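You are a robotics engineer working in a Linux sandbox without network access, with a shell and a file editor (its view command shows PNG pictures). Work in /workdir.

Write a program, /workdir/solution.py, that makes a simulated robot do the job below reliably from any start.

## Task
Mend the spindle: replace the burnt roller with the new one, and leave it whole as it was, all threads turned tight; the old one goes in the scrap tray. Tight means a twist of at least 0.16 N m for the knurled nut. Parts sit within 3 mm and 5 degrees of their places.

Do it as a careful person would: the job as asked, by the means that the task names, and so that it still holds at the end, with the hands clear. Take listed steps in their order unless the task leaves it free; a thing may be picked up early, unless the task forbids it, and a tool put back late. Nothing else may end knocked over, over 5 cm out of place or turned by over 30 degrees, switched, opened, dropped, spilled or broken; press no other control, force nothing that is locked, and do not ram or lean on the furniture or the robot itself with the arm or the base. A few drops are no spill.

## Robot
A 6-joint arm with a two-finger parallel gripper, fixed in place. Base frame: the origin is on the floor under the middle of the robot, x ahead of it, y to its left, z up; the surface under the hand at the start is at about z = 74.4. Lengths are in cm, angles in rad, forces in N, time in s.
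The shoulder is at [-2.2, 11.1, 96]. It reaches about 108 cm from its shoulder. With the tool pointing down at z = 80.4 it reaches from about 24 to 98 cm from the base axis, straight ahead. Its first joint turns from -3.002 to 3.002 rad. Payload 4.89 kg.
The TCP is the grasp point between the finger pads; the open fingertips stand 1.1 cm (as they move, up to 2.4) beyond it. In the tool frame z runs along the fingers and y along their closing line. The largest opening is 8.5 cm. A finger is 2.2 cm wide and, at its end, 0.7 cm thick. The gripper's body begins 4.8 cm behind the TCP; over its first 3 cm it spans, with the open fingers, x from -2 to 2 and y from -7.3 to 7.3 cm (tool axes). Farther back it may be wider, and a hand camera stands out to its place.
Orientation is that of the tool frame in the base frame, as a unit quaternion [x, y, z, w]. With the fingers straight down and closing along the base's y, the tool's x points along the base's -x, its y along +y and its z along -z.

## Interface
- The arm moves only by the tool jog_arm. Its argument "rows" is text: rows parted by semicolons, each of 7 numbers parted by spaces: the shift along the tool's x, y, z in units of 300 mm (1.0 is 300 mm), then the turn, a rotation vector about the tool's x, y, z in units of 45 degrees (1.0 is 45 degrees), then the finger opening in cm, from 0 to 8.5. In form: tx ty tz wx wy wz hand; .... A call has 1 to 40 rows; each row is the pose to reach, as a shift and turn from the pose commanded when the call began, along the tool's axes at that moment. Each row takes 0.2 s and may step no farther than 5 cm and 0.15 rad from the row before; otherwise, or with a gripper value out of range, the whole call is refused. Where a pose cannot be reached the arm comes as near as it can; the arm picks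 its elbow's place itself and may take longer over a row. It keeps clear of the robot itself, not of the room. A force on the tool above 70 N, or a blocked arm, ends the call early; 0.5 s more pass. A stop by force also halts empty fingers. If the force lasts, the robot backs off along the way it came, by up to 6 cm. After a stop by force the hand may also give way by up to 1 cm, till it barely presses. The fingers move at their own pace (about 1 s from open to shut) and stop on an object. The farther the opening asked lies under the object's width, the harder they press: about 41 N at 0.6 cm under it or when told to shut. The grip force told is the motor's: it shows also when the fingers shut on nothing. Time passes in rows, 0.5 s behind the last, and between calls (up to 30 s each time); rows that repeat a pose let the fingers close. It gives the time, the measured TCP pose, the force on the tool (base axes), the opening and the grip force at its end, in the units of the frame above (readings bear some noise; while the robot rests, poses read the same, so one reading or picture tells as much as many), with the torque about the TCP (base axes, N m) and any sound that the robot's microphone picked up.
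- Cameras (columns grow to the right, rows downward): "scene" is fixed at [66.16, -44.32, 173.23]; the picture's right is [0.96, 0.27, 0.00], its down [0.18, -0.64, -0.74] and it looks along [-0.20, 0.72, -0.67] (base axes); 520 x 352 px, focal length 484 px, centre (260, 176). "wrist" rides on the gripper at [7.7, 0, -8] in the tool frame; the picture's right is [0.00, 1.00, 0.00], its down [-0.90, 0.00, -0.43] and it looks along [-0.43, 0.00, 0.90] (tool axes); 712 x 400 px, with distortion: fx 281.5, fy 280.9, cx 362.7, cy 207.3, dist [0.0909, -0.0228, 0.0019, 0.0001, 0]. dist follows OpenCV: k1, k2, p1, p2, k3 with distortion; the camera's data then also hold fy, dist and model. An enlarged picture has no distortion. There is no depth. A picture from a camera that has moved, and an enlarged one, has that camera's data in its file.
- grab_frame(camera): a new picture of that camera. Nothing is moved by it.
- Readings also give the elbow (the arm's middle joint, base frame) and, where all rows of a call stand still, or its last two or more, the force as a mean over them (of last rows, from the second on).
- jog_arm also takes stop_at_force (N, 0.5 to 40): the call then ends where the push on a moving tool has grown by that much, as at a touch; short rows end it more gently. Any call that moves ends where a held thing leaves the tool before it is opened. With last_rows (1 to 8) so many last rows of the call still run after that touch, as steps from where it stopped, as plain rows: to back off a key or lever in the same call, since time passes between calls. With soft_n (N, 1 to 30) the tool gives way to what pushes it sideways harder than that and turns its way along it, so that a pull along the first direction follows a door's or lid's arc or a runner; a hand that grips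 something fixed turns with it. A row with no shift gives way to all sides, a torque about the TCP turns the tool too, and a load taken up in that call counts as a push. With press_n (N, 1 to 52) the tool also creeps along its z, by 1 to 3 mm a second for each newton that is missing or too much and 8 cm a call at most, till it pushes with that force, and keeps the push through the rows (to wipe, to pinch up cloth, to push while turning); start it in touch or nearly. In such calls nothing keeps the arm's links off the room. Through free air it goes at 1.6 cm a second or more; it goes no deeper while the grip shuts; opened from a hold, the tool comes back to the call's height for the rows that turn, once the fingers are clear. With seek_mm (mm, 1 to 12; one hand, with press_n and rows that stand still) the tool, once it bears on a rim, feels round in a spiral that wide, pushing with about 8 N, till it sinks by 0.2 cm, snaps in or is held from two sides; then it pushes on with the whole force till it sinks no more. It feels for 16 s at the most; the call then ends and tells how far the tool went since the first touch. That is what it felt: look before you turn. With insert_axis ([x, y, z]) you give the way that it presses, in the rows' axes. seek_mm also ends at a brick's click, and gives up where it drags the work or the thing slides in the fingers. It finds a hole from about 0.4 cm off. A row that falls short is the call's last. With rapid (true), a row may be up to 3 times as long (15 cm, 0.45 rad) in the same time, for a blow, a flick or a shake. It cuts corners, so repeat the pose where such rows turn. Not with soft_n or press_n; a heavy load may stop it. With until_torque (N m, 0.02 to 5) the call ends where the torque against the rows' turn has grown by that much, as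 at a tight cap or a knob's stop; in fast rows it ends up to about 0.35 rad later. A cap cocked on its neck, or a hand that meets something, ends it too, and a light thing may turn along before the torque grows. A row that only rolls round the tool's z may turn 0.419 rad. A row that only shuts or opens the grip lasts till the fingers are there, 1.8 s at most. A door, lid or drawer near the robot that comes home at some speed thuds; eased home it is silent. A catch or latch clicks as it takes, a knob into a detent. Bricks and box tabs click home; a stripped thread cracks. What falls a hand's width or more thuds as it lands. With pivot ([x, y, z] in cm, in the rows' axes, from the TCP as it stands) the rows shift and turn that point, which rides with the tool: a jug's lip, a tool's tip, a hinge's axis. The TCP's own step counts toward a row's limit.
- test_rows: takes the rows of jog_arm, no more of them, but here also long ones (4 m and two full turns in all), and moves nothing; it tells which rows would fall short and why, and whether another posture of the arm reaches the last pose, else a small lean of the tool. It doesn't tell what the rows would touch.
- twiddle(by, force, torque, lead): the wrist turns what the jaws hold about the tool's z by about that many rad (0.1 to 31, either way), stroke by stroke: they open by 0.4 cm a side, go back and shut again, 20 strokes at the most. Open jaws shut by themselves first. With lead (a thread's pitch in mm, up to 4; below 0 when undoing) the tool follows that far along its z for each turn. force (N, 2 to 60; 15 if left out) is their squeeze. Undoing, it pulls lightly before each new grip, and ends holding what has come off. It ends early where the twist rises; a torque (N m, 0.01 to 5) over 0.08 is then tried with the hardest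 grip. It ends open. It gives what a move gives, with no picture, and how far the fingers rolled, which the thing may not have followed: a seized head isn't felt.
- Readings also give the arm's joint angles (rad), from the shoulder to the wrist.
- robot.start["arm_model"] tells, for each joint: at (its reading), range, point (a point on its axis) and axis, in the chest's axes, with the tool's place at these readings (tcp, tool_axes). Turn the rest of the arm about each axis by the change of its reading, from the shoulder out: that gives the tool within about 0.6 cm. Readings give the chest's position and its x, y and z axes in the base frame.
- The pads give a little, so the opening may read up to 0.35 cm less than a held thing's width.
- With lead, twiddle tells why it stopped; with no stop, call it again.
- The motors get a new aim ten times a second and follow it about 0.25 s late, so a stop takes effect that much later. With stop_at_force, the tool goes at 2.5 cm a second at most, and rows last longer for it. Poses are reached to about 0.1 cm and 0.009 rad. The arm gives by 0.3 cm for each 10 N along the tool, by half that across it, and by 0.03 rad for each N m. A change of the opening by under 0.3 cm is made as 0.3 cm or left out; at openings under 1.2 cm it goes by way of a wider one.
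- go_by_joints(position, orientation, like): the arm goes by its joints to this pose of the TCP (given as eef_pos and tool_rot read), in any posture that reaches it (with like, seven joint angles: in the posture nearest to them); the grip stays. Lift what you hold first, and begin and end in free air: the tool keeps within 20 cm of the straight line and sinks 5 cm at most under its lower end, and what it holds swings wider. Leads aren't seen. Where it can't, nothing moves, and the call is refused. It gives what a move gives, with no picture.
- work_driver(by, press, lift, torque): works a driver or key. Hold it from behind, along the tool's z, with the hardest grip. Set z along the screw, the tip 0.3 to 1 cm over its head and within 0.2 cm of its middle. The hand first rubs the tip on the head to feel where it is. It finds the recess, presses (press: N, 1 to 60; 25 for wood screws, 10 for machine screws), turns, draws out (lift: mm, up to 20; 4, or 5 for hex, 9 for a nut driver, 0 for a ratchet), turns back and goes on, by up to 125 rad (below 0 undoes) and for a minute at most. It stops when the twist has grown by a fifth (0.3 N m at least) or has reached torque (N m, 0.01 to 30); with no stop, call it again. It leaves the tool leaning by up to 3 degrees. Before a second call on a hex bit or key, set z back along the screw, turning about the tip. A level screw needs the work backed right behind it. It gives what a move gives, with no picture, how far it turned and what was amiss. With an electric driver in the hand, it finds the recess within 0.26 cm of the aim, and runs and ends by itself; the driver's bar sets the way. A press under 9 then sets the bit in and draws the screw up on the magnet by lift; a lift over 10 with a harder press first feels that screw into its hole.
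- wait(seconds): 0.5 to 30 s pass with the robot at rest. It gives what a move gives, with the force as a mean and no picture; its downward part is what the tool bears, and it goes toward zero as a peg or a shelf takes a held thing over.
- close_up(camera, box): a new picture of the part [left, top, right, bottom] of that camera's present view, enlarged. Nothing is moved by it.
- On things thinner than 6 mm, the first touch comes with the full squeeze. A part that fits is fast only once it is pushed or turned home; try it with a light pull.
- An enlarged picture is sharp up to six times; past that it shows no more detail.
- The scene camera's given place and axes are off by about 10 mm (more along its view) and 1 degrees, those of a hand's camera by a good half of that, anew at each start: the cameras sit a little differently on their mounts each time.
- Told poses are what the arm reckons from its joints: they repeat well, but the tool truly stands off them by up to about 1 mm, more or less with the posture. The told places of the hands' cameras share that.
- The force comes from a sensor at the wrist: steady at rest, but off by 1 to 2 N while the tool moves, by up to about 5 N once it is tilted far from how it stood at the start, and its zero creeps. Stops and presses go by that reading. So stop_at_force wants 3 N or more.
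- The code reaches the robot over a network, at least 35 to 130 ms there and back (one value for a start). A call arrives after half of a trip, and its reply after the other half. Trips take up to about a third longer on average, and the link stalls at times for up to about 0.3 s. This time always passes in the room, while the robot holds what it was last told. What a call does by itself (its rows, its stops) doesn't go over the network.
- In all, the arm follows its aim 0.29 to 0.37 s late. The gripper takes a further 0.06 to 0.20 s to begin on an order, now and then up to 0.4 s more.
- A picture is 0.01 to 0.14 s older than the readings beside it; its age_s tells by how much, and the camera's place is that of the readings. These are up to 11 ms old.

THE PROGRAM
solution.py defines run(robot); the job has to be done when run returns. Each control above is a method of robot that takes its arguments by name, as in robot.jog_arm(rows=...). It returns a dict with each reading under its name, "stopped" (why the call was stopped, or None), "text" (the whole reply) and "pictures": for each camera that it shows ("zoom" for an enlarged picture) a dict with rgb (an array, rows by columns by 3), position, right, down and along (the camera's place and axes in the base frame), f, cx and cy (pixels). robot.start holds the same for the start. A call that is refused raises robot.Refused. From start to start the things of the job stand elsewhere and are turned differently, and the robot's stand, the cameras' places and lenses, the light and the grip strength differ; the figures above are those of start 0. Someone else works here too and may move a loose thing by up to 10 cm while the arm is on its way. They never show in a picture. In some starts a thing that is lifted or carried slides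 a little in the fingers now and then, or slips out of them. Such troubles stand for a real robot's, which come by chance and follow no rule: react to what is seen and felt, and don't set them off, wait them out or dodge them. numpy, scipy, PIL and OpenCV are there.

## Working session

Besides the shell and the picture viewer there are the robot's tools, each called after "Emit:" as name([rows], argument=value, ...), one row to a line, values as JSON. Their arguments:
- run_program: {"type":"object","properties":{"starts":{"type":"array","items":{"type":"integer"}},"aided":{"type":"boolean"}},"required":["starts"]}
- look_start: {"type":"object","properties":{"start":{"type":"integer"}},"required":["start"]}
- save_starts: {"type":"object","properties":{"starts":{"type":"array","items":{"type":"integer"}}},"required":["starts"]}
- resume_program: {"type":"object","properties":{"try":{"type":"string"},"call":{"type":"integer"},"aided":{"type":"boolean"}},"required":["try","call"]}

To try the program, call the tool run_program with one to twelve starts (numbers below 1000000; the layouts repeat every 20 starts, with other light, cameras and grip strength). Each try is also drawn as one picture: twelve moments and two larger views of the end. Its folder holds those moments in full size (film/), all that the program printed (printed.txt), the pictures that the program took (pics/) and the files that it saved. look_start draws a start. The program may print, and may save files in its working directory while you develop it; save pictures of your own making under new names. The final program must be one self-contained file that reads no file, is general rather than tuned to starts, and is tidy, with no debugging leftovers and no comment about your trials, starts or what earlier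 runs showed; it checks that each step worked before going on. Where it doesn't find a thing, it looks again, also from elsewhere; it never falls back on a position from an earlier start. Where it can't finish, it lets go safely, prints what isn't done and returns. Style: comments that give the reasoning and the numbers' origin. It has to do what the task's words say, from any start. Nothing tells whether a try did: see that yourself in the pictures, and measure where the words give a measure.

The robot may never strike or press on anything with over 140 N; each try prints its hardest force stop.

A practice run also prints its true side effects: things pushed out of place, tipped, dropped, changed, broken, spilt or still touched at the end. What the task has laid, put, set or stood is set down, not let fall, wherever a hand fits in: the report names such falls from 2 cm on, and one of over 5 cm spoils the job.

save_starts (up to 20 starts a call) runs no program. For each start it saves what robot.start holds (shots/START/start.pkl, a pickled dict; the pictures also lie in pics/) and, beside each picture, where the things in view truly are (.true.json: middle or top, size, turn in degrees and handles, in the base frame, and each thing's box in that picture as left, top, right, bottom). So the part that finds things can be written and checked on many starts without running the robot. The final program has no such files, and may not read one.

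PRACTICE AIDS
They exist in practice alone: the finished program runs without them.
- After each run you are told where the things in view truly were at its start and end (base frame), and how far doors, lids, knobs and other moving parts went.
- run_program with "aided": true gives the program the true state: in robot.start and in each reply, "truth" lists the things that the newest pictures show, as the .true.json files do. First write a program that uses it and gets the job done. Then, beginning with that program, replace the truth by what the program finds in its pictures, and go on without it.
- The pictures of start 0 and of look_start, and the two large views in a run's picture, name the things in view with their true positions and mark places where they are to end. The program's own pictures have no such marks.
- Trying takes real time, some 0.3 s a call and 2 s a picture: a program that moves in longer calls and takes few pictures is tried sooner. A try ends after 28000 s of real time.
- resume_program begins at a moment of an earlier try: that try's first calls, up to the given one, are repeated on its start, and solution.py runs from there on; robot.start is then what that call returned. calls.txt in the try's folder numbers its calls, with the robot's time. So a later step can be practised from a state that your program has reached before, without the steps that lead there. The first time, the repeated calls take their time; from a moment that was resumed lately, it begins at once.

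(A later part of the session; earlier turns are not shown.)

View /workdir/v/a.png

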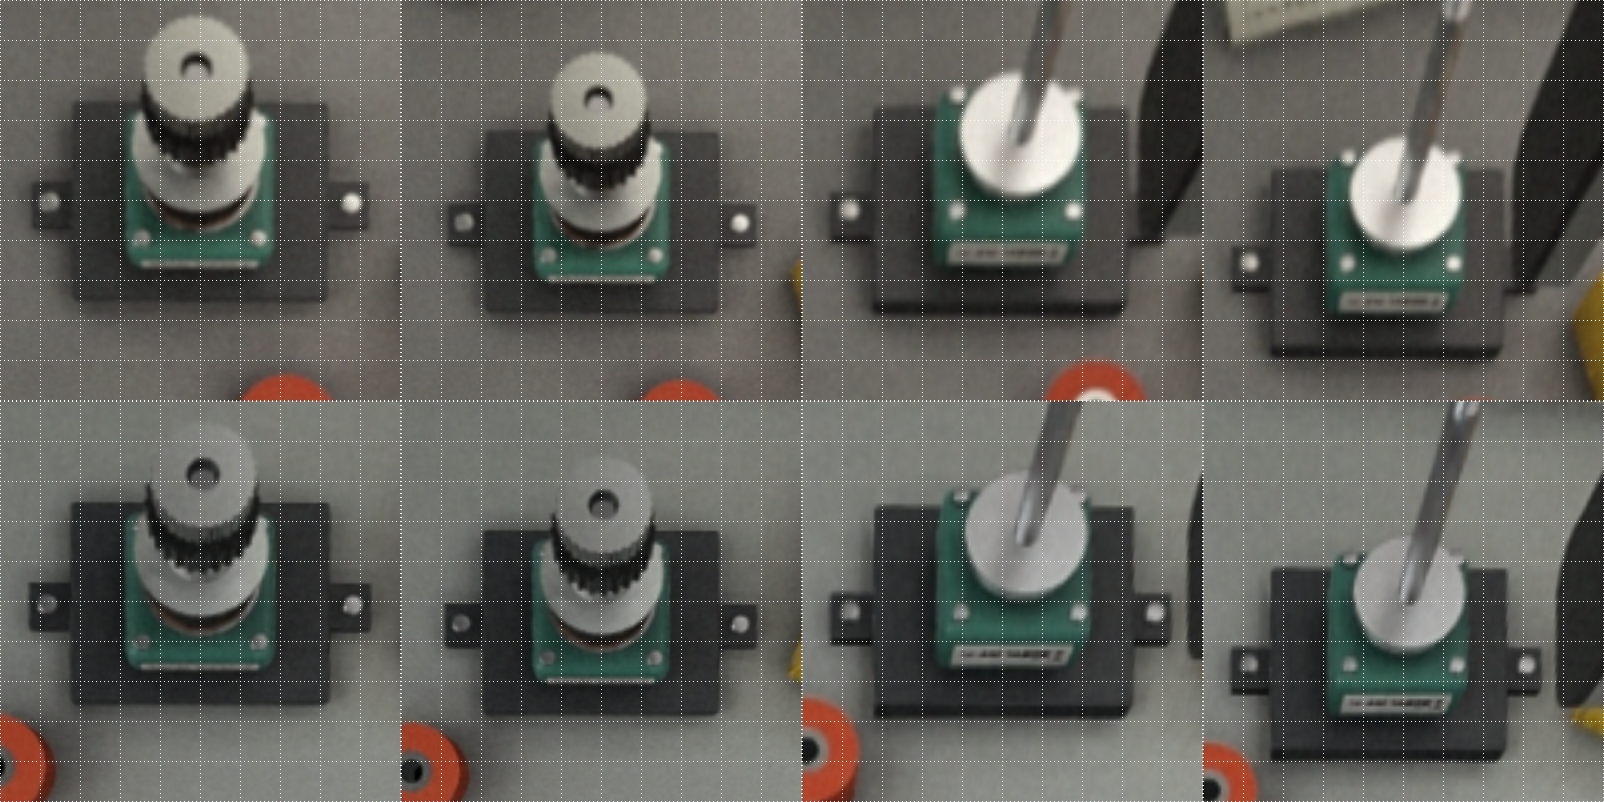

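```bash
cd /workdir; cat > src/a_head.py <<'EOF'
"""Mend the roller spindle: swap the burnt roller for the new one.

Plan: find the spindle, calibrate the hand camera on the bore of its nut, undo the nut,
set the parts down on the bench one by one, lay the burnt roller in the scrap tray, build
the stack up again on the new roller and tighten the nut by the wrist's torque reading.
Sideways places come from the hand camera, heights from touch, and each step is checked
by one of the two. Lengths are in cm, angles in rad, forces in N, torques in N m.
"""
from dataclasses import dataclass, replace

import cv2
import numpy as np
from scipy.ndimage import map_coordinates, maximum_filter, uniform_filter1d
from scipy.optimize import least_squares
from scipy.spatial.transform import Rotation

UP = np.array([0.0, 0.0, 1.0])

# From the robot's description.
BENCH_GUESS = 74.4      # about 1 cm off; replaced by a touch before it matters
PALM = 4.8              # the gripper's body begins this far behind the TCP
PAD_HALF = 1.1          # half a finger's width
WIDEST = 8.5
WRIST_REACH = 2.85      # the last joint turns to 3.05 either way; 0.2 stays in hand

# The spindle at full size. All of it comes some percent larger or smaller, except the
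# 10 mm shaft, its M8 thread and the bores that fit them. The scale is gauged by touch.
PLATE = (5.0, 6.4, 1.2)     # half depth, half width, top
LUGS = (1.2, 8.5, 0.7)
HOUSING = (3.4, 3.4, 4.5)
SEAT_RADIUS = 2.8           # the fixed flange under the roller
SHAFT_RADIUS = 0.5
PITCH = 0.125               # M8 coarse
# The leaflet is an A3 board (42 x 29.7) whose top is 26.5 high, so it leans back by 27 degrees.
BOARD_WIDTH, BOARD_TOP, BOARD_DEPTH, BOARD_LEAN = 42.0, 26.5, 19.3, np.radians(27)
TRAY_RIM, TRAY_FLOOR = 3.0, 0.35

# TCP heights over the bench. A roller hangs 4.4 under the TCP and may slide 1 more, so at
# CARRY it clears the 14 cm shaft. At SURVEY the fingertips clear the leaflet.
CARRY, SURVEY = 20.5, 33.0


@dataclass(frozen=True)
class Part:
    """A ring of the stack, as it stands on the shaft."""
    name: str
    colour: str
    foot: float             # over the bench
    height: float
    radius: float           # of the top face, which is also where the fingers hold it
    bore: float = 0.585
    bush: float = 0.0       # radius of a bearing bush that shows in both faces
    disc: float = 0.0       # radius of a wider disc that makes up the lowest quarter

    def scaled(self, scale):
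        lengths = ('foot', 'height', 'radius', 'bush', 'disc')
        return replace(self, **{key: getattr(self, key) * scale for key in lengths})

    @property
    def widest(self):
        return max(self.radius, self.disc)


PARTS = (
    Part('knurled nut', 'metal', 12.6, 1.8, 1.66, bore=0.49),
    Part('toothed pulley', 'black', 11.0, 1.6, 1.92),
    Part('brass spacer', 'brass', 9.4, 1.6, 1.1),
    Part('guide flange', 'metal', 7.8, 1.6, 1.4, disc=2.7),
    Part('burnt roller', 'brown', 5.0, 2.8, 2.5, bush=1.1),
    Part('new roller', 'red', 5.0, 2.8, 2.5, bush=1.1),
)


class Unfinished(Exception):
    """A step can't be done."""


class Dropped(Exception):
    """The part has left the fingers."""


def at(place, z):
    return np.array([place[0], place[1], z], float)


def heading(yaw):
    return np.array([np.cos(yaw), np.sin(yaw), 0.0])


def unit(vectors):
    return vectors / (np.linalg.norm(vectors, axis=-1, keepdims=True) + 1e-12)


def apart(a, b):
    """Distance as seen from above."""
    return np.linalg.norm(np.asarray(a)[..., :2] - np.asarray(b)[..., :2], axis=-1)


def level_grid(centre, half, step):
    """A level square of points round centre: rows run along y, columns along x."""
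    ticks = np.arange(-round(half / step), round(half / step) + 1) * step
    x, y = np.meshgrid(ticks, ticks)
    return centre + np.stack([x, y, np.zeros_like(x)], -1)


def circle(count):
    angles = np.arange(count) * 2 * np.pi / count
    return np.stack([np.cos(angles), np.sin(angles), np.zeros(count)], -1)


EOF
cat > src/b_arm.py <<'EOF'
# ---------------------------------------------------------------------------- the arm

def fingertip(opening):
    """How far the tips stand beyond the TCP. They swing on 5.7 cm links: 1.1 open, 2.4 shut."""
    def reach(width):
        return np.sqrt(5.7 ** 2 - (width / 2 - 0.5) ** 2)
    return 1.1 + 1.3 * (reach(opening) - reach(WIDEST)) / (5.7 - reach(WIDEST))


def attitude(yaw, lean=0.0):
    """Fingers down, the hand camera looking toward heading(yaw). A lean above 0 raises the camera's side."""
    return Rotation.from_euler('ZY', [yaw, np.pi + lean])


class Arm:
    """Moves in base coordinates, on top of jog_arm's rows, which count from the commanded pose."""

    def __init__(self, robot):
        self.robot = robot
        self.read(robot.start)
        # The robot doesn't tell its commanded pose, so that is reckoned along here.
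        self.aim, self.aim_turn = self.place, self.turn
        ahead = self.turn.apply([-1, 0, 0])
        self.yaw, self.lean = np.arctan2(ahead[1], ahead[0]), 0.0
        self.opening = WIDEST
        self.holding = False

    def read(self, reply):
        self.place = np.array(reply['eef_pos'], float)
        self.turn = Rotation.from_quat(reply['tool_rot'])
        self.force = np.array(reply.get('mean force', reply['force']), float)
        self.twist = reply['wrist_torque'][2]
        self.width = reply['grip_width']
        self.wrist = reply['joint angles'][-1]

    def jog(self, rows, **options):
        """Runs rows of (shift, rotation vector) in tool axes. Returns why it stopped early, or None."""
        text = ';'.join(' '.join('%.6f' % value for value in (*shift / 30, *turn / (np.pi / 4), self.opening))
                        for shift, turn in rows)
        reply = self.robot.jog_arm(rows=text, **options)
        self.read(reply)
        stopped = reply['stopped']
        if stopped and "row's line" not in stopped:     # all other stops re-aim at the measured pose
            self.aim, self.aim_turn = self.place, self.turn
        if stopped:
            side = self.turn.apply([0, 1, 0])
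            self.yaw += np.angle(np.exp(1j * (np.arctan2(-side[0], side[1]) - self.yaw)))
        if self.holding and (self.width < self.opening + 0.2 or 'left the tool' in (stopped or '')):
            self.holding = False
            self.aim, self.aim_turn = self.place, self.turn
            raise Dropped()
        return stopped
EOF
grep -m3 "mean force" runs/009_start100/printed.txt | cut -c1-50; python3 - <<'EOF'
from scipy.spatial.transform import Rotation
import numpy as np
R=Rotation.from_euler('ZY',[0,np.pi+0.5]); print(R.apply([7.7,0,-8]),R.apply([0,0,1]))
EOF
```

```text
27 jog_arm t 23.6 [47.68, 49.38, 89.3] yaw -2.134 
29 jog_arm t 28.4 [47.71, 49.31, 89.45] yaw -2.818
31 jog_arm t 30.7 [47.71, 49.31, 89.45] yaw -2.820
[-2.92198142  0.         10.71223714] [-0.47942554  0.         -0.87758256]
```

```bash
cd /workdir && ls && cat src/a_head.py && cat src/b_arm.py
```

```text
cal009.pkl
e1.py
e2.py
e3.py
e4.py
e5.py
e6.py
lib0.py
lib1.py
mont.py
pics
pr.sh
runs
shots
solution.py
src
start0
t1.py
t2.py
v
vis0.py
"""Mend the roller spindle: swap the burnt roller for the new one.

Plan: find the spindle, calibrate the hand camera on the bore of its nut, undo the nut,
set the parts down on the bench one by one, lay the burnt roller in the scrap tray, build
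the stack up again on the new roller and tighten the nut by the wrist's torque reading.
Sideways places come from the hand camera, heights from touch, and each step is checked
by one of the two. Lengths are in cm, angles in rad, forces in N, torques in N m.
"""
from dataclasses import dataclass, replace

import cv2
import numpy as np
from scipy.ndimage import map_coordinates, maximum_filter, uniform_filter1d
from scipy.optimize import least_squares
from scipy.spatial.transform import Rotation

UP = np.array([0.0, 0.0, 1.0])

# From the robot's description.
BENCH_GUESS = 74.4      # about 1 cm off; replaced by a touch before it matters
PALM = 4.8              # the gripper's body begins this far behind the TCP
PAD_HALF = 1.1          # half a finger's width
WIDEST = 8.5
WRIST_REACH = 2.85      # the last joint turns to 3.05 either way; 0.2 stays in hand

# The spindle at full size. All of it comes some percent larger or smaller, except the
# 10 mm shaft, its M8 thread and the bores that fit them. The scale is gauged by touch.
PLATE = (5.0, 6.4, 1.2)     # half depth, half width, top
LUGS = (1.2, 8.5, 0.7)
HOUSING = (3.4, 3.4, 4.5)
SEAT_RADIUS = 2.8           # the fixed flange under the roller
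SHAFT_RADIUS = 0.5
PITCH = 0.125               # M8 coarse
# The leaflet is an A3 board (42 x 29.7) whose top is 26.5 high, so it leans back by 27 degrees.
BOARD_WIDTH, BOARD_TOP, BOARD_DEPTH, BOARD_LEAN = 42.0, 26.5, 19.3, np.radians(27)
TRAY_RIM, TRAY_FLOOR = 3.0, 0.35

# TCP heights over the bench. A roller hangs 4.4 under the TCP and may slide 1 more, so at
# CARRY it clears the 14 cm shaft. At SURVEY the fingertips clear the leaflet.
CARRY, SURVEY = 20.5, 33.0


@dataclass(frozen=True)
class Part:
    """A ring of the stack, as it stands on the shaft."""
    name: str
    colour: str
    foot: float             # over the bench
    height: float
    radius: float           # of the top face, which is also where the fingers hold it
    bore: float = 0.585
    bush: float = 0.0       # radius of a bearing bush that shows in both faces
    disc: float = 0.0       # radius of a wider disc that makes up the lowest quarter

    def scaled(self, scale):
        lengths = ('foot', 'height', 'radius', 'bush', 'disc')
        return replace(self, **{key: getattr(self, key) * scale for key in lengths})

    @property
    def widest(self):
        return max(self.radius, self.disc)


PARTS = (
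    Part('knurled nut', 'metal', 12.6, 1.8, 1.66, bore=0.49),
    Part('toothed pulley', 'black', 11.0, 1.6, 1.92),
    Part('brass spacer', 'brass', 9.4, 1.6, 1.1),
    Part('guide flange', 'metal', 7.8, 1.6, 1.4, disc=2.7),
    Part('burnt roller', 'brown', 5.0, 2.8, 2.5, bush=1.1),
    Part('new roller', 'red', 5.0, 2.8, 2.5, bush=1.1),
)


class Unfinished(Exception):
    """A step can't be done."""


class Dropped(Exception):
    """The part has left the fingers."""


def at(place, z):
    return np.array([place[0], place[1], z], float)


def heading(yaw):
    return np.array([np.cos(yaw), np.sin(yaw), 0.0])


def unit(vectors):
    return vectors / (np.linalg.norm(vectors, axis=-1, keepdims=True) + 1e-12)


def apart(a, b):
    """Distance as seen from above."""
    return np.linalg.norm(np.asarray(a)[..., :2] - np.asarray(b)[..., :2], axis=-1)


def level_grid(centre, half, step):
    """A level square of points round centre: rows run along y, columns along x."""
    ticks = np.arange(-round(half / step), round(half / step) + 1) * step
    x, y = np.meshgrid(ticks, ticks)
    return centre + np.stack([x, y, np.zeros_like(x)], -1)


def circle(count):
    angles = np.arange(count) * 2 * np.pi / count
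    return np.stack([np.cos(angles), np.sin(angles), np.zeros(count)], -1)


# ---------------------------------------------------------------------------- the arm

def fingertip(opening):
    """How far the tips stand beyond the TCP. They swing on 5.7 cm links: 1.1 open, 2.4 shut."""
    def reach(width):
        return np.sqrt(5.7 ** 2 - (width / 2 - 0.5) ** 2)
    return 1.1 + 1.3 * (reach(opening) - reach(WIDEST)) / (5.7 - reach(WIDEST))


def attitude(yaw, lean=0.0):
    """Fingers down, the hand camera looking toward heading(yaw). A lean above 0 raises the camera's side."""
    return Rotation.from_euler('ZY', [yaw, np.pi + lean])


class Arm:
    """Moves in base coordinates, on top of jog_arm's rows, which count from the commanded pose."""

    def __init__(self, robot):
        self.robot = robot
        self.read(robot.start)
        # The robot doesn't tell its commanded pose, so that is reckoned along here.
        self.aim, self.aim_turn = self.place, self.turn
        ahead = self.turn.apply([-1, 0, 0])
        self.yaw, self.lean = np.arctan2(ahead[1], ahead[0]), 0.0
        self.opening = WIDEST
        self.holding = False

    def read(self, reply):
        self.place = np.array(reply['eef_pos'], float)
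        self.turn = Rotation.from_quat(reply['tool_rot'])
        self.force = np.array(reply.get('mean force', reply['force']), float)
        self.twist = reply['wrist_torque'][2]
        self.width = reply['grip_width']
        self.wrist = reply['joint angles'][-1]

    def jog(self, rows, **options):
        """Runs rows of (shift, rotation vector) in tool axes. Returns why it stopped early, or None."""
        text = ';'.join(' '.join('%.6f' % value for value in (*shift / 30, *turn / (np.pi / 4), self.opening))
                        for shift, turn in rows)
        reply = self.robot.jog_arm(rows=text, **options)
        self.read(reply)
        stopped = reply['stopped']
        if stopped and "row's line" not in stopped:     # all other stops re-aim at the measured pose
            self.aim, self.aim_turn = self.place, self.turn
        if stopped:
            side = self.turn.apply([0, 1, 0])
            self.yaw += np.angle(np.exp(1j * (np.arctan2(-side[0], side[1]) - self.yaw)))
        if self.holding and (self.width < self.opening + 0.2 or 'left the tool' in (stopped or '')):
            self.holding = False
            self.aim, self.aim_turn = self.place, self.turn
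            raise Dropped()
        return stopped
```

```bash
cd /workdir && cat lib0.py && cat lib1.py && cat e6.py
```

```text
import numpy as np, cv2, pickle
from scipy.spatial.transform import Rotation as Rot
def down(yaw):
    return Rot.from_euler('z',yaw)*Rot.from_quat([0,1,0,0])
def tip(w):
    s=(w/2-0.5)/5.7
    return 1.1+1.3*(np.sqrt(1-s*s)-0.752)/0.248
class Arm:
    def __init__(s,robot):
        s.r=robot; s.hand=8.5; s.truth={}; s.note(robot.start); s.n=0; s.pics=[]
    def note(s,r):
        for t in r.get('truth',[]) or []:
            if 'centre' in t: s.truth[t['name']]=t
        if 'eef_pos' in r:
            s.last=r; s.p=np.array(r['eef_pos']); s.R=Rot.from_quat(r['tool_rot']); s.F=np.array(r['force']); s.w=r['grip_width']
        return r
    def call(s,name,**k):
        r=s.note(getattr(s.r,name)(**k)); s.n+=1
        if 'eef_pos' in r:
            extra=[l for l in r['text'].split('\n') if not l.startswith(('time','eef_pos','tool_rot','force:','wrist_torque','grip_','joint','elbow','chest'))]
            z=s.R.apply([0,0,1]);x=s.R.apply([-1,0,0])
            print(s.n,name,'t',r['time'],r['eef_pos'],'yaw %.3f lean %.3f %.3f'%(np.arctan2(x[1],x[0]),z[0],z[1]),'F',r['force'],'T',r['wrist_torque'],'w',r['grip_width'],r['grip_force'],' | '.join(e[:200] for e in extra))
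        return r
    def move(s,p=None,R=None,hand=None,step=4.0,hold=0,**k):
        p=s.p if p is None else np.array(p,float); R=s.R if R is None else R
        if hand is not None: s.hand=hand
        d=s.R.inv().apply(p-s.p); w=(s.R.inv()*R).as_rotvec()
        n=int(max(1,np.ceil(np.linalg.norm(d)/step),np.ceil(np.linalg.norm(w)/0.14)))
        rows=[np.r_[d/30*f,w/(np.pi/4)*f,s.hand] for f in list(np.arange(1,n+1)/n)+[1]*hold]
        return s.call('jog_arm',rows=';'.join(' '.join('%.5f'%v for v in r) for r in rows),**k)
    def grip(s,w,n=3):
        s.hand=w
        return s.call('jog_arm',rows=';'.join(['0 0 0 0 0 0 %.3f'%w]*n))
    def pic(s,cam='wrist'):
        p=s.call('grab_frame',camera=cam)['pictures'][cam]; s.pics.append((s.n,p,s.p,s.R.as_quat(),dict(s.truth))); return p
    def zoom(s,P,rad,cam='wrist'):
        c=s.r.start['pictures'][cam] if cam=='scene' else None
        if c is None:
            q=s.R.inv().apply(np.array(P)-s.p)-[7.7,0,-8]
            q=np.array([q[1],-0.9028*q[0]-0.4301*q[2],-0.4301*q[0]+0.9028*q[2]]); f,cx,cy=281.5,358,203
        else:
            q=np.array([c['right'],c['down'],c['along']])@(np.array(P)-c['position']); f,cx,cy=c['f'],c['cx'],c['cy']
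        u,v=cx+f*q[0]/q[2],cy+f*q[1]/q[2]; h=f*rad/q[2]
        p=s.call('close_up',camera=cam,box=[int(max(0,u-h)),int(max(0,v-h)),int(u+h),int(min(v+h,400 if cam=='wrist' else 352))])['pictures']['zoom']
        s.pics.append((s.n,p,s.p,s.R.as_quat(),dict(s.truth))); return p
    def show(s,*names):
        for n in names:
            t=s.truth[n]; print('   TRUE',n,t['centre'],t['yaw'],t['tilt'],t['foot_top_z'])
class Arm2(Arm):
    """tracks the commanded pose"""
    def __init__(s,robot):
        super().__init__(robot); s.cp=s.p.copy(); s.cR=s.R
    def move(s,p=None,R=None,hand=None,step=4.0,hold=0,turn=0.14,**k):
        p=s.cp if p is None else np.array(p,float); R=s.cR if R is None else R
        if hand is not None: s.hand=hand
        d=s.cR.inv().apply(p-s.cp); w=(s.cR.inv()*R).as_rotvec()
        n=int(max(1,np.ceil(np.linalg.norm(d)/step),np.ceil(np.linalg.norm(w)/turn)))
        rows=[np.r_[d/30*f,w/(np.pi/4)*f,s.hand] for f in list(np.arange(1,n+1)/n)+[1]*hold]
        r=s.call('jog_arm',rows=';'.join(' '.join('%.6f'%v for v in r) for r in rows),**k)
        if r['stopped']:
            dd=p-s.cp; f=(s.p-s.cp)@dd/max(dd@dd,1e-9); s.cp=s.cp+f*dd
        else: s.cp=p.copy(); s.cR=R
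        print('      err',np.round(s.p-s.cp,2),np.round((s.R*s.cR.inv()).as_rotvec(),3))
        return r
    def spin(s,dyaw,dz=0,rate=0.4,**k):
        n=int(np.ceil(abs(dyaw)/rate))
        rows=[[0,0,-dz/30*f,0,0,-dyaw/(np.pi/4)*f,s.hand] for f in np.arange(1,n+1)/n]
        q0=s.last['joint angles'][-1]
        r=s.call('jog_arm',rows=';'.join(' '.join('%.6f'%v for v in r) for r in rows),**k)
        f=1 if not r['stopped'] else (q0-r['joint angles'][-1])/dyaw
        s.cp=s.cp+s.cR.apply([0,0,-dz*f]); s.cR=s.cR*Rot.from_rotvec([0,0,-dyaw*f])
        print('      err',np.round(s.p-s.cp,2),np.round((s.R*s.cR.inv()).as_rotvec(),3))
        return r
    def camerr(s,p):
        C=np.array([p['right'],p['down'],p['along']]).T
        print('      cam',np.round(s.cR.inv().apply(p['position']-s.cp),3),np.round((s.cR.inv()*Rot.from_matrix(C)).as_rotvec(),4))
class Arm3(Arm2):
    def shot(s,tag,P=None,rad=3,cam='wrist'):
        p=s.pic(cam) if P is None else s.zoom(P,rad,cam)
        s.data.append(dict(tag=tag,pic=p,cp=s.cp.copy(),cq=s.cR.as_quat(),p=s.p,q=s.R.as_quat(),truth=dict(s.truth),w=s.w))
def run(robot):
    a=Arm3(robot); a.data=[]
    try: go(a)
    finally:
        pickle.dump(a.data,open('data.pkl','wb')); print(' '*2000)
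def go(a):
    nut=a.truth['knurled nut']; c=np.array(nut['centre']); z0=a.truth['new roller']['foot_top_z'][0]
    yaw=np.radians(a.truth['burnt roller']['yaw']+90)
    u=np.array([np.cos(yaw),np.sin(yaw),0]); v=np.array([-u[1],u[0],0])
    R=down(yaw); top=nut['foot_top_z'][1]
    s=(a.truth['toothed pulley']['foot_top_z'][1]-z0)/12.6
    at=lambda P,z:np.array([P[0],P[1],z])
    a.move(at(c-14*u,z0+33),R); a.shot('survey'); a.shot('scene',cam='scene')
    a.move(at(c-3*u,top+14),R); a.shot('high'); a.shot('cal',at(c,top),5)
    for i in range(3):
        a.move(at(c,top+4),R,hold=1); a.shot('rep',at(c,top),2.5)
        a.move(at(c+(i-1)*6*v-(i==1)*3*u,top+6),R,hold=1); a.shot('cal',at(c,top),2.5)
    a.move(at(c,top+4),R,hand=5)
    q1=a.last['joint angles'][0]
    a.spin(2.1); a.shot('cal',at(c,top),2.5)
    a.spin(-4.2); a.shot('cal',at(c,top),2.5)
    a.spin(q1-2.8-yaw+2.1)
    a.move(at(c,top-1.3+tip(3.3*s))); a.shot('cal',at(c,top),2.5)
    for i in range(14):
        a.grip(2.3,1)
        a.spin(5.6,5.6/6.283*0.125*s)
        z=a.cp[2]
        a.move(a.cp+[0,0,0.25],hold=2)
        if a.F[2]>-2: break
        a.move(at(c,z))
        a.grip(4.3,1); a.spin(-5.6)
    print('STROKES',i+1,s,nut['foot_top_z'][0]-z0-12.6*s,z-z0)
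    a.move(a.cp+[0,0,2],step=0.5,stop_at_force=6)
    a.spin(yaw-(q1+2.8)); a.shot('held knurled nut',a.p-[0,0,1],2.5)
    names=['knurled nut','toothed pulley','brass spacer','guide flange']
    spots={n:c-20*u+v*(-4+8*i) for i,n in enumerate(names)}
    hi=top+5
    foot={'toothed pulley':11.0,'brass spacer':9.4,'guide flange':7.8,'burnt roller':5.0,'new roller':5.0,'knurled nut':13.7}
    def rel(n,tag):
        a.truth.pop(n,None); a.shot(tag+' '+n,a.p-[0,0,1],2.8)
        if n in a.truth: print('REL',tag,n,np.round(a.cR.inv().apply(a.truth[n]['centre']-a.cp),2),a.truth[n]['tilt'],a.w)
        else: print('REL',tag,n,'gone',a.w)
    L=[('knurled nut',3.3,0.5),('toothed pulley',3.8,0.25),('brass spacer',2.2,0.25),('guide flange',2.8,0.6),('burnt roller',5.0,2.25)]
    for n,d,above in L:
        d*=s; above*=s
        if n!='knurled nut':
            a.move(at(c,hi),R,hand=d+1.5)
            a.move(at(c,z0+s*foot[n]+above+tip(d)),step=1,stop_at_force=8)
            a.grip(d-0.8,2); 
            a.move(at(c,hi),step=1,stop_at_force=15); rel(n,'held')
        if n=='burnt roller': spots[n]=np.array(a.truth['scrap tray']['centre'])
        a.move(at(spots[n],hi)); a.move(at(spots[n],z0+above+tip(d)+1.4)); rel(n,'low')
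        a.move(at(spots[n],z0+above+tip(d)-.5),step=0.15,stop_at_force=4)
        a.grip(d+1.5,1); a.move(a.cp+[0,0,4]); a.shot('table '+n,at(spots[n],z0+1.5),3.5)
        a.move(at(spots[n],hi))
    a.move(at(c-20*u+8*v,hi+8),R,hand=8.5);  a.shot('parked')
    for n,d,above in [('new roller',5.0,2.25)]+L[3::-1]:
        d*=s; above*=s
        if n=='new roller' and (a.truth[n]['centre']-c)@u>0: continue
        for k in range(3):
            P=np.array(a.truth[n]['centre'])
            a.move(at(P,hi),R,hand=d+1.5); a.shot('over '+n)
            a.move(at(P,z0+above+tip(d)+3)); a.shot('near '+n)
            if np.linalg.norm(P-a.truth[n]['centre'])<0.3: break
            print('MOVED',n,P,a.truth[n])
        a.move(at(P,z0+above+tip(d)))
        a.grip(d-0.8,2); rel(n,'gripped'); a.move(at(P,hi+2)); a.move(at(c,hi+2),R); rel(n,'held')
        a.move(at(P,hi+2)); a.move(at(P,z0+above+tip(d)+1.4)); rel(n,'low')
        a.move(at(P,z0+above+tip(d)-.5),step=0.15,stop_at_force=4)
        a.grip(d+1.5,1); a.move(at(P,hi))
```

```bash
cd /workdir && cat vis0.py && cat t1.py && cat mont.py pr.sh
```

```text
import numpy as np, cv2, pickle
from scipy.ndimage import map_coordinates
from scipy.optimize import least_squares
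from scipy.spatial.transform import Rotation as Rot
UP=np.array([0,0,1.0])
class View:
    def __init__(s,pic,eye=None,axes=None):
        s.rgb=pic['rgb']; s.eye=np.array(pic['position'],float) if eye is None else eye
        s.axes=np.array([pic['right'],pic['down'],pic['along']]) if axes is None else axes
        s.f=np.array([pic['f'],pic.get('fy',pic['f'])]); s.c=np.array([pic['cx'],pic['cy']])-0.5; s.dist=pic.get('dist')
        s.soft=cv2.GaussianBlur(np.sqrt(s.rgb.astype(np.float32)+4),(0,0),1.0)
    def project(s,P):
        q=(P-s.eye)@s.axes.T; x=q[...,0]/q[...,2]; y=q[...,1]/q[...,2]
        if s.dist is not None:
            k1,k2,p1,p2,k3=s.dist; r=np.minimum(x*x+y*y,3); g=1+r*(k1+r*(k2+r*k3))
            x,y=x*g+2*p1*x*y+p2*(r+2*x*x),y*g+p1*(r+2*y*y)+2*p2*x*y
        return np.stack([x,y],-1)*s.f+s.c
    def hit(s,uv,z):
        xy=(uv-s.c)/s.f
        d=np.concatenate([xy,np.ones(xy.shape[:-1]+(1,))],-1)@s.axes
        return s.eye+d*((z-s.eye[2])/d[...,2:])
    def top(s,c,z,half,res,yaw=0):
        g=np.arange(-half,half+1e-6,res); X,Y=np.meshgrid(g,g)
        P=np.stack([c[0]+X*np.cos(yaw)-Y*np.sin(yaw),c[1]+X*np.sin(yaw)+Y*np.cos(yaw),0*X+z],-1); uv=s.project(P).astype(np.float32)
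        return cv2.remap(s.rgb,uv[...,0],uv[...,1],cv2.INTER_LINEAR)
A=np.arange(72)*np.pi/36; CIR=np.stack([np.cos(A),np.sin(A),0*A],1)
def edges(v,c,r,reach):
    t=np.linspace(-reach,reach,61)
    P=c+CIR[:,None]*(r+t)[None,:,None]; uv=v.project(P)
    I=np.stack([map_coordinates(v.soft[...,k],[uv[...,1],uv[...,0]],order=3,prefilter=False) for k in range(3)],-1)
    g=np.linalg.norm(np.gradient(I,axis=1),axis=-1); k=g.argmax(1)
    return uv[np.arange(72),k]
def ring(v,c,r):
    best=None
    gx=cv2.Sobel(v.soft,-1,1,0)/8; gy=cv2.Sobel(v.soft,-1,0,1)/8
    Z=((gx+1j*gy)**2).sum(-1)/((gx*gx+gy*gy).sum(-1)+0.1**2)
    g=np.arange(-1.5,1.5,0.03); X,Y=np.meshgrid(g,g); C=c+np.stack([X,Y,0*X],-1).reshape(-1,3)
    for k in [0.9,0.95,1,1.05,1.1]:
        uv=v.project(C[:,None]+CIR[::2]*r*k); t=np.roll(uv,1,1)-np.roll(uv,-1,1); n=t[...,1]-1j*t[...,0]; n=(n/abs(n))**2
        sc=(Z[np.clip(np.round(uv[...,1]).astype(int),0,Z.shape[0]-1),np.clip(np.round(uv[...,0]).astype(int),0,Z.shape[1]-1)]*n.conj()).real.mean(1)
        if best is None or sc.max()>best[0]: best=(sc.max(),C[sc.argmax()],r*k)
    sc,c,r=best
    for reach in [0.1,0.05]:
        uv=edges(v,c,r,reach); P=v.hit(uv,c[2])
        o=least_squares(lambda x:np.hypot(P[:,0]-x[0],P[:,1]-x[1])-x[2],[c[0],c[1],r],loss='cauchy',f_scale=0.005)
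        c=np.r_[o.x[:2],c[2]]; r=o.x[2]
    return c,r,sc,uv[abs(o.fun)<0.015],np.median(abs(o.fun))
MT=np.array([7.74,0,-7.98]); MR=Rot.from_matrix(np.array([[0,1,0],[-0.9025,0,-0.4307],[-0.4307,0,0.9025]]).T)
def viewof(d,mode='c',x=np.zeros(6)):
    if mode=='c': p,R=d['cp'],Rot.from_quat(d['cq'])
    elif mode=='e': p,R=d['p'],Rot.from_quat(d['q'])
    else:
        R=Rot.from_matrix(np.array([d['pic'][k] for k in ('right','down','along')]).T)*MR.inv(); p=d['pic']['position']-R.apply(MT)
    return View(d['pic'],p+R.apply(MT+x[:3]),(R*Rot.from_rotvec(x[3:6])*MR).as_matrix().T)
from vis0 import *
np.set_printoptions(precision=3,suppress=True,linewidth=200)
CAL={}
for s in [100,101,107,109,116,118]:
    D=pickle.load(open(f'runs/009_start{s}/data.pkl','rb'))
    T=D[0]['truth']; nut=T['knurled nut']; c0=np.r_[nut['centre'][:2],nut['foot_top_z'][1]]
    O=[]
    for d in D:
        if d['tag'] in('cal','rep'):
            c,r,sc,uv,res=ring(viewof(d),c0,0.475); O.append((d,uv,sc,res))
    print(s,'scores',np.array([o[2] for o in O]))
    for mode in 'cep':
        def f(x):
            out=[]
            for d,uv,_,_ in O:
                P=viewof(d,mode,x).hit(uv,c0[2])[:,:2]-x[6:8]
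                n=P/np.linalg.norm(P,axis=1)[:,None]; e=np.linalg.norm(P,axis=1)-x[8]
                k=np.linalg.lstsq(np.c_[n,np.ones(len(n))],e,rcond=None)[0]
                out+=[k[0]/0.03,k[1]/0.03,k[2]/0.004]
            return np.r_[out,x[:3]/0.6,x[3:6]/0.01]
        x=np.r_[np.zeros(6),c0[:2],0.475]
        def f0(x): return np.r_[np.concatenate([viewof(d,mode,x).hit(uv,c0[2])[:,:2].mean(0)-x[6:8] for d,uv,_,_ in O])/0.05,x[:3]/0.6,x[3:6]/0.01,x[8]-0.475]
        x=least_squares(f0,x).x
        o=least_squares(f,x); r=o.fun[:-6].reshape(-1,3)
        print('  ',mode,o.x[:6],o.x[6:8]-c0[:2],o.x[8].round(3),'rms',(r[:,:2].std()*0.03).round(3),(r[:,2].std()*0.004).round(4))
        if mode=='c': CAL[s]=o.x
pickle.dump(CAL,open('cal009.pkl','wb'))
import sys,cv2,numpy as np
# mont.py out cols scale files...
out=sys.argv[1]; cols=int(sys.argv[2]); sc=float(sys.argv[3]); fs=sys.argv[4:]
ims=[cv2.imread(f) for f in fs]
ims=[cv2.resize(i,None,fx=sc,fy=sc,interpolation=cv2.INTER_AREA if sc<1 else cv2.INTER_CUBIC) for i in ims]
h=max(i.shape[0] for i in ims); w=max(i.shape[1] for i in ims)
rows=(len(ims)+cols-1)//cols
M=np.zeros((rows*h,cols*w,3),np.uint8)
for k,(i,f) in enumerate(zip(ims,fs)):
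    p=f.split('/'); cv2.putText(i,(p[1] if len(p)>2 else '')+' '+p[-1][:-4],(3,14),0,0.45,(0,0,255),1)
    M[k//cols*h:k//cols*h+i.shape[0],k%cols*w:k%cols*w+i.shape[1]]=i
cv2.imwrite(out,M)
#!/bin/bash
cat runs/$1*/printed.txt | sed -z 's/\n      err/ err/g; s/\n      cam/ CAM/g;s/\n   TRUE/ TRUE/g' | sed 's/ jog_arm t/ j/; s/ lean [-0-9.]* [-0-9.]*//; s/: the force on the tool changed.*tool got//; s/mean force: /mF/; s/  */ /g; s/, / /g'
```

View /workdir/start0/pics/000_scene.png

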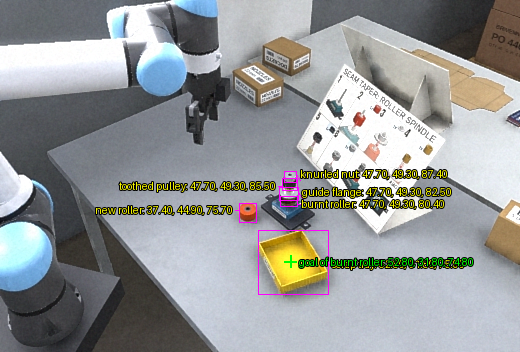

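```bash
cd /workdir && ls shots/0 shots/0/pics v | head -80; cat shots/0/pics/*scene*.true.json | head -c 3500; python3 mont.py v/scenes.png 5 0.75 $(for i in $(seq 0 19); do ls shots/$i/pics/*scene.png; done)
```

```text
shots/0:
pics
start.pkl

shots/0/pics:
000_scene.json
000_scene.png
000_scene.true.json
000_wrist.json
000_wrist.png
000_wrist.true.json

v:
a.png
scenes.png
wrists.png
{"time_s": 0.0, "things": [{"name": "new roller", "centre": [37.4, 44.9, 75.7], "size": [4.7, 4.7, 2.6], "yaw": 1.0, "tilt": 0, "foot_top_z": [74.4, 77.1], "box": [239, 203, 256, 222]}, {"name": "guide flange", "centre": [47.7, 49.3, 82.5], "size": [5.1, 5.1, 1.5], "yaw": -33.0, "tilt": 0, "foot_top_z": [81.8, 83.3], "box": [279, 187, 298, 200]}, {"name": "toothed pulley", "centre": [47.7, 49.3, 85.5], "size": [3.6, 3.6, 1.5], "yaw": -33.0, "tilt": 0, "foot_top_z": [84.8, 86.3], "box": [282, 178, 297, 190]}, {"name": "knurled nut", "centre": [47.7, 49.3, 87.4], "size": [3.1, 3.1, 1.7], "yaw": -117.0, "tilt": 0, "foot_top_z": [86.6, 88.3], "box": [284, 171, 296, 182]}, {"name": "burnt roller", "centre": [47.7, 49.3, 80.4], "size": [4.7, 4.7, 2.6], "yaw": -33.0, "tilt": 0, "foot_top_z": [79.1, 81.8], "box": [280, 196, 297, 206]}, {"name": "scrap tray", "top": [52.8, 31.8, 74.8], "size": [12.9, 10.8], "yaw": -53.0}, {"name": "scrap tray", "centre": [52.8, 31.8, 75.9], "size": [14.5, 12.3, 3.0], "yaw": -53.0, "tilt": 0, "foot_top_z": [74.4, 77.4], "box": [258, 230, 328, 294]}]}
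```

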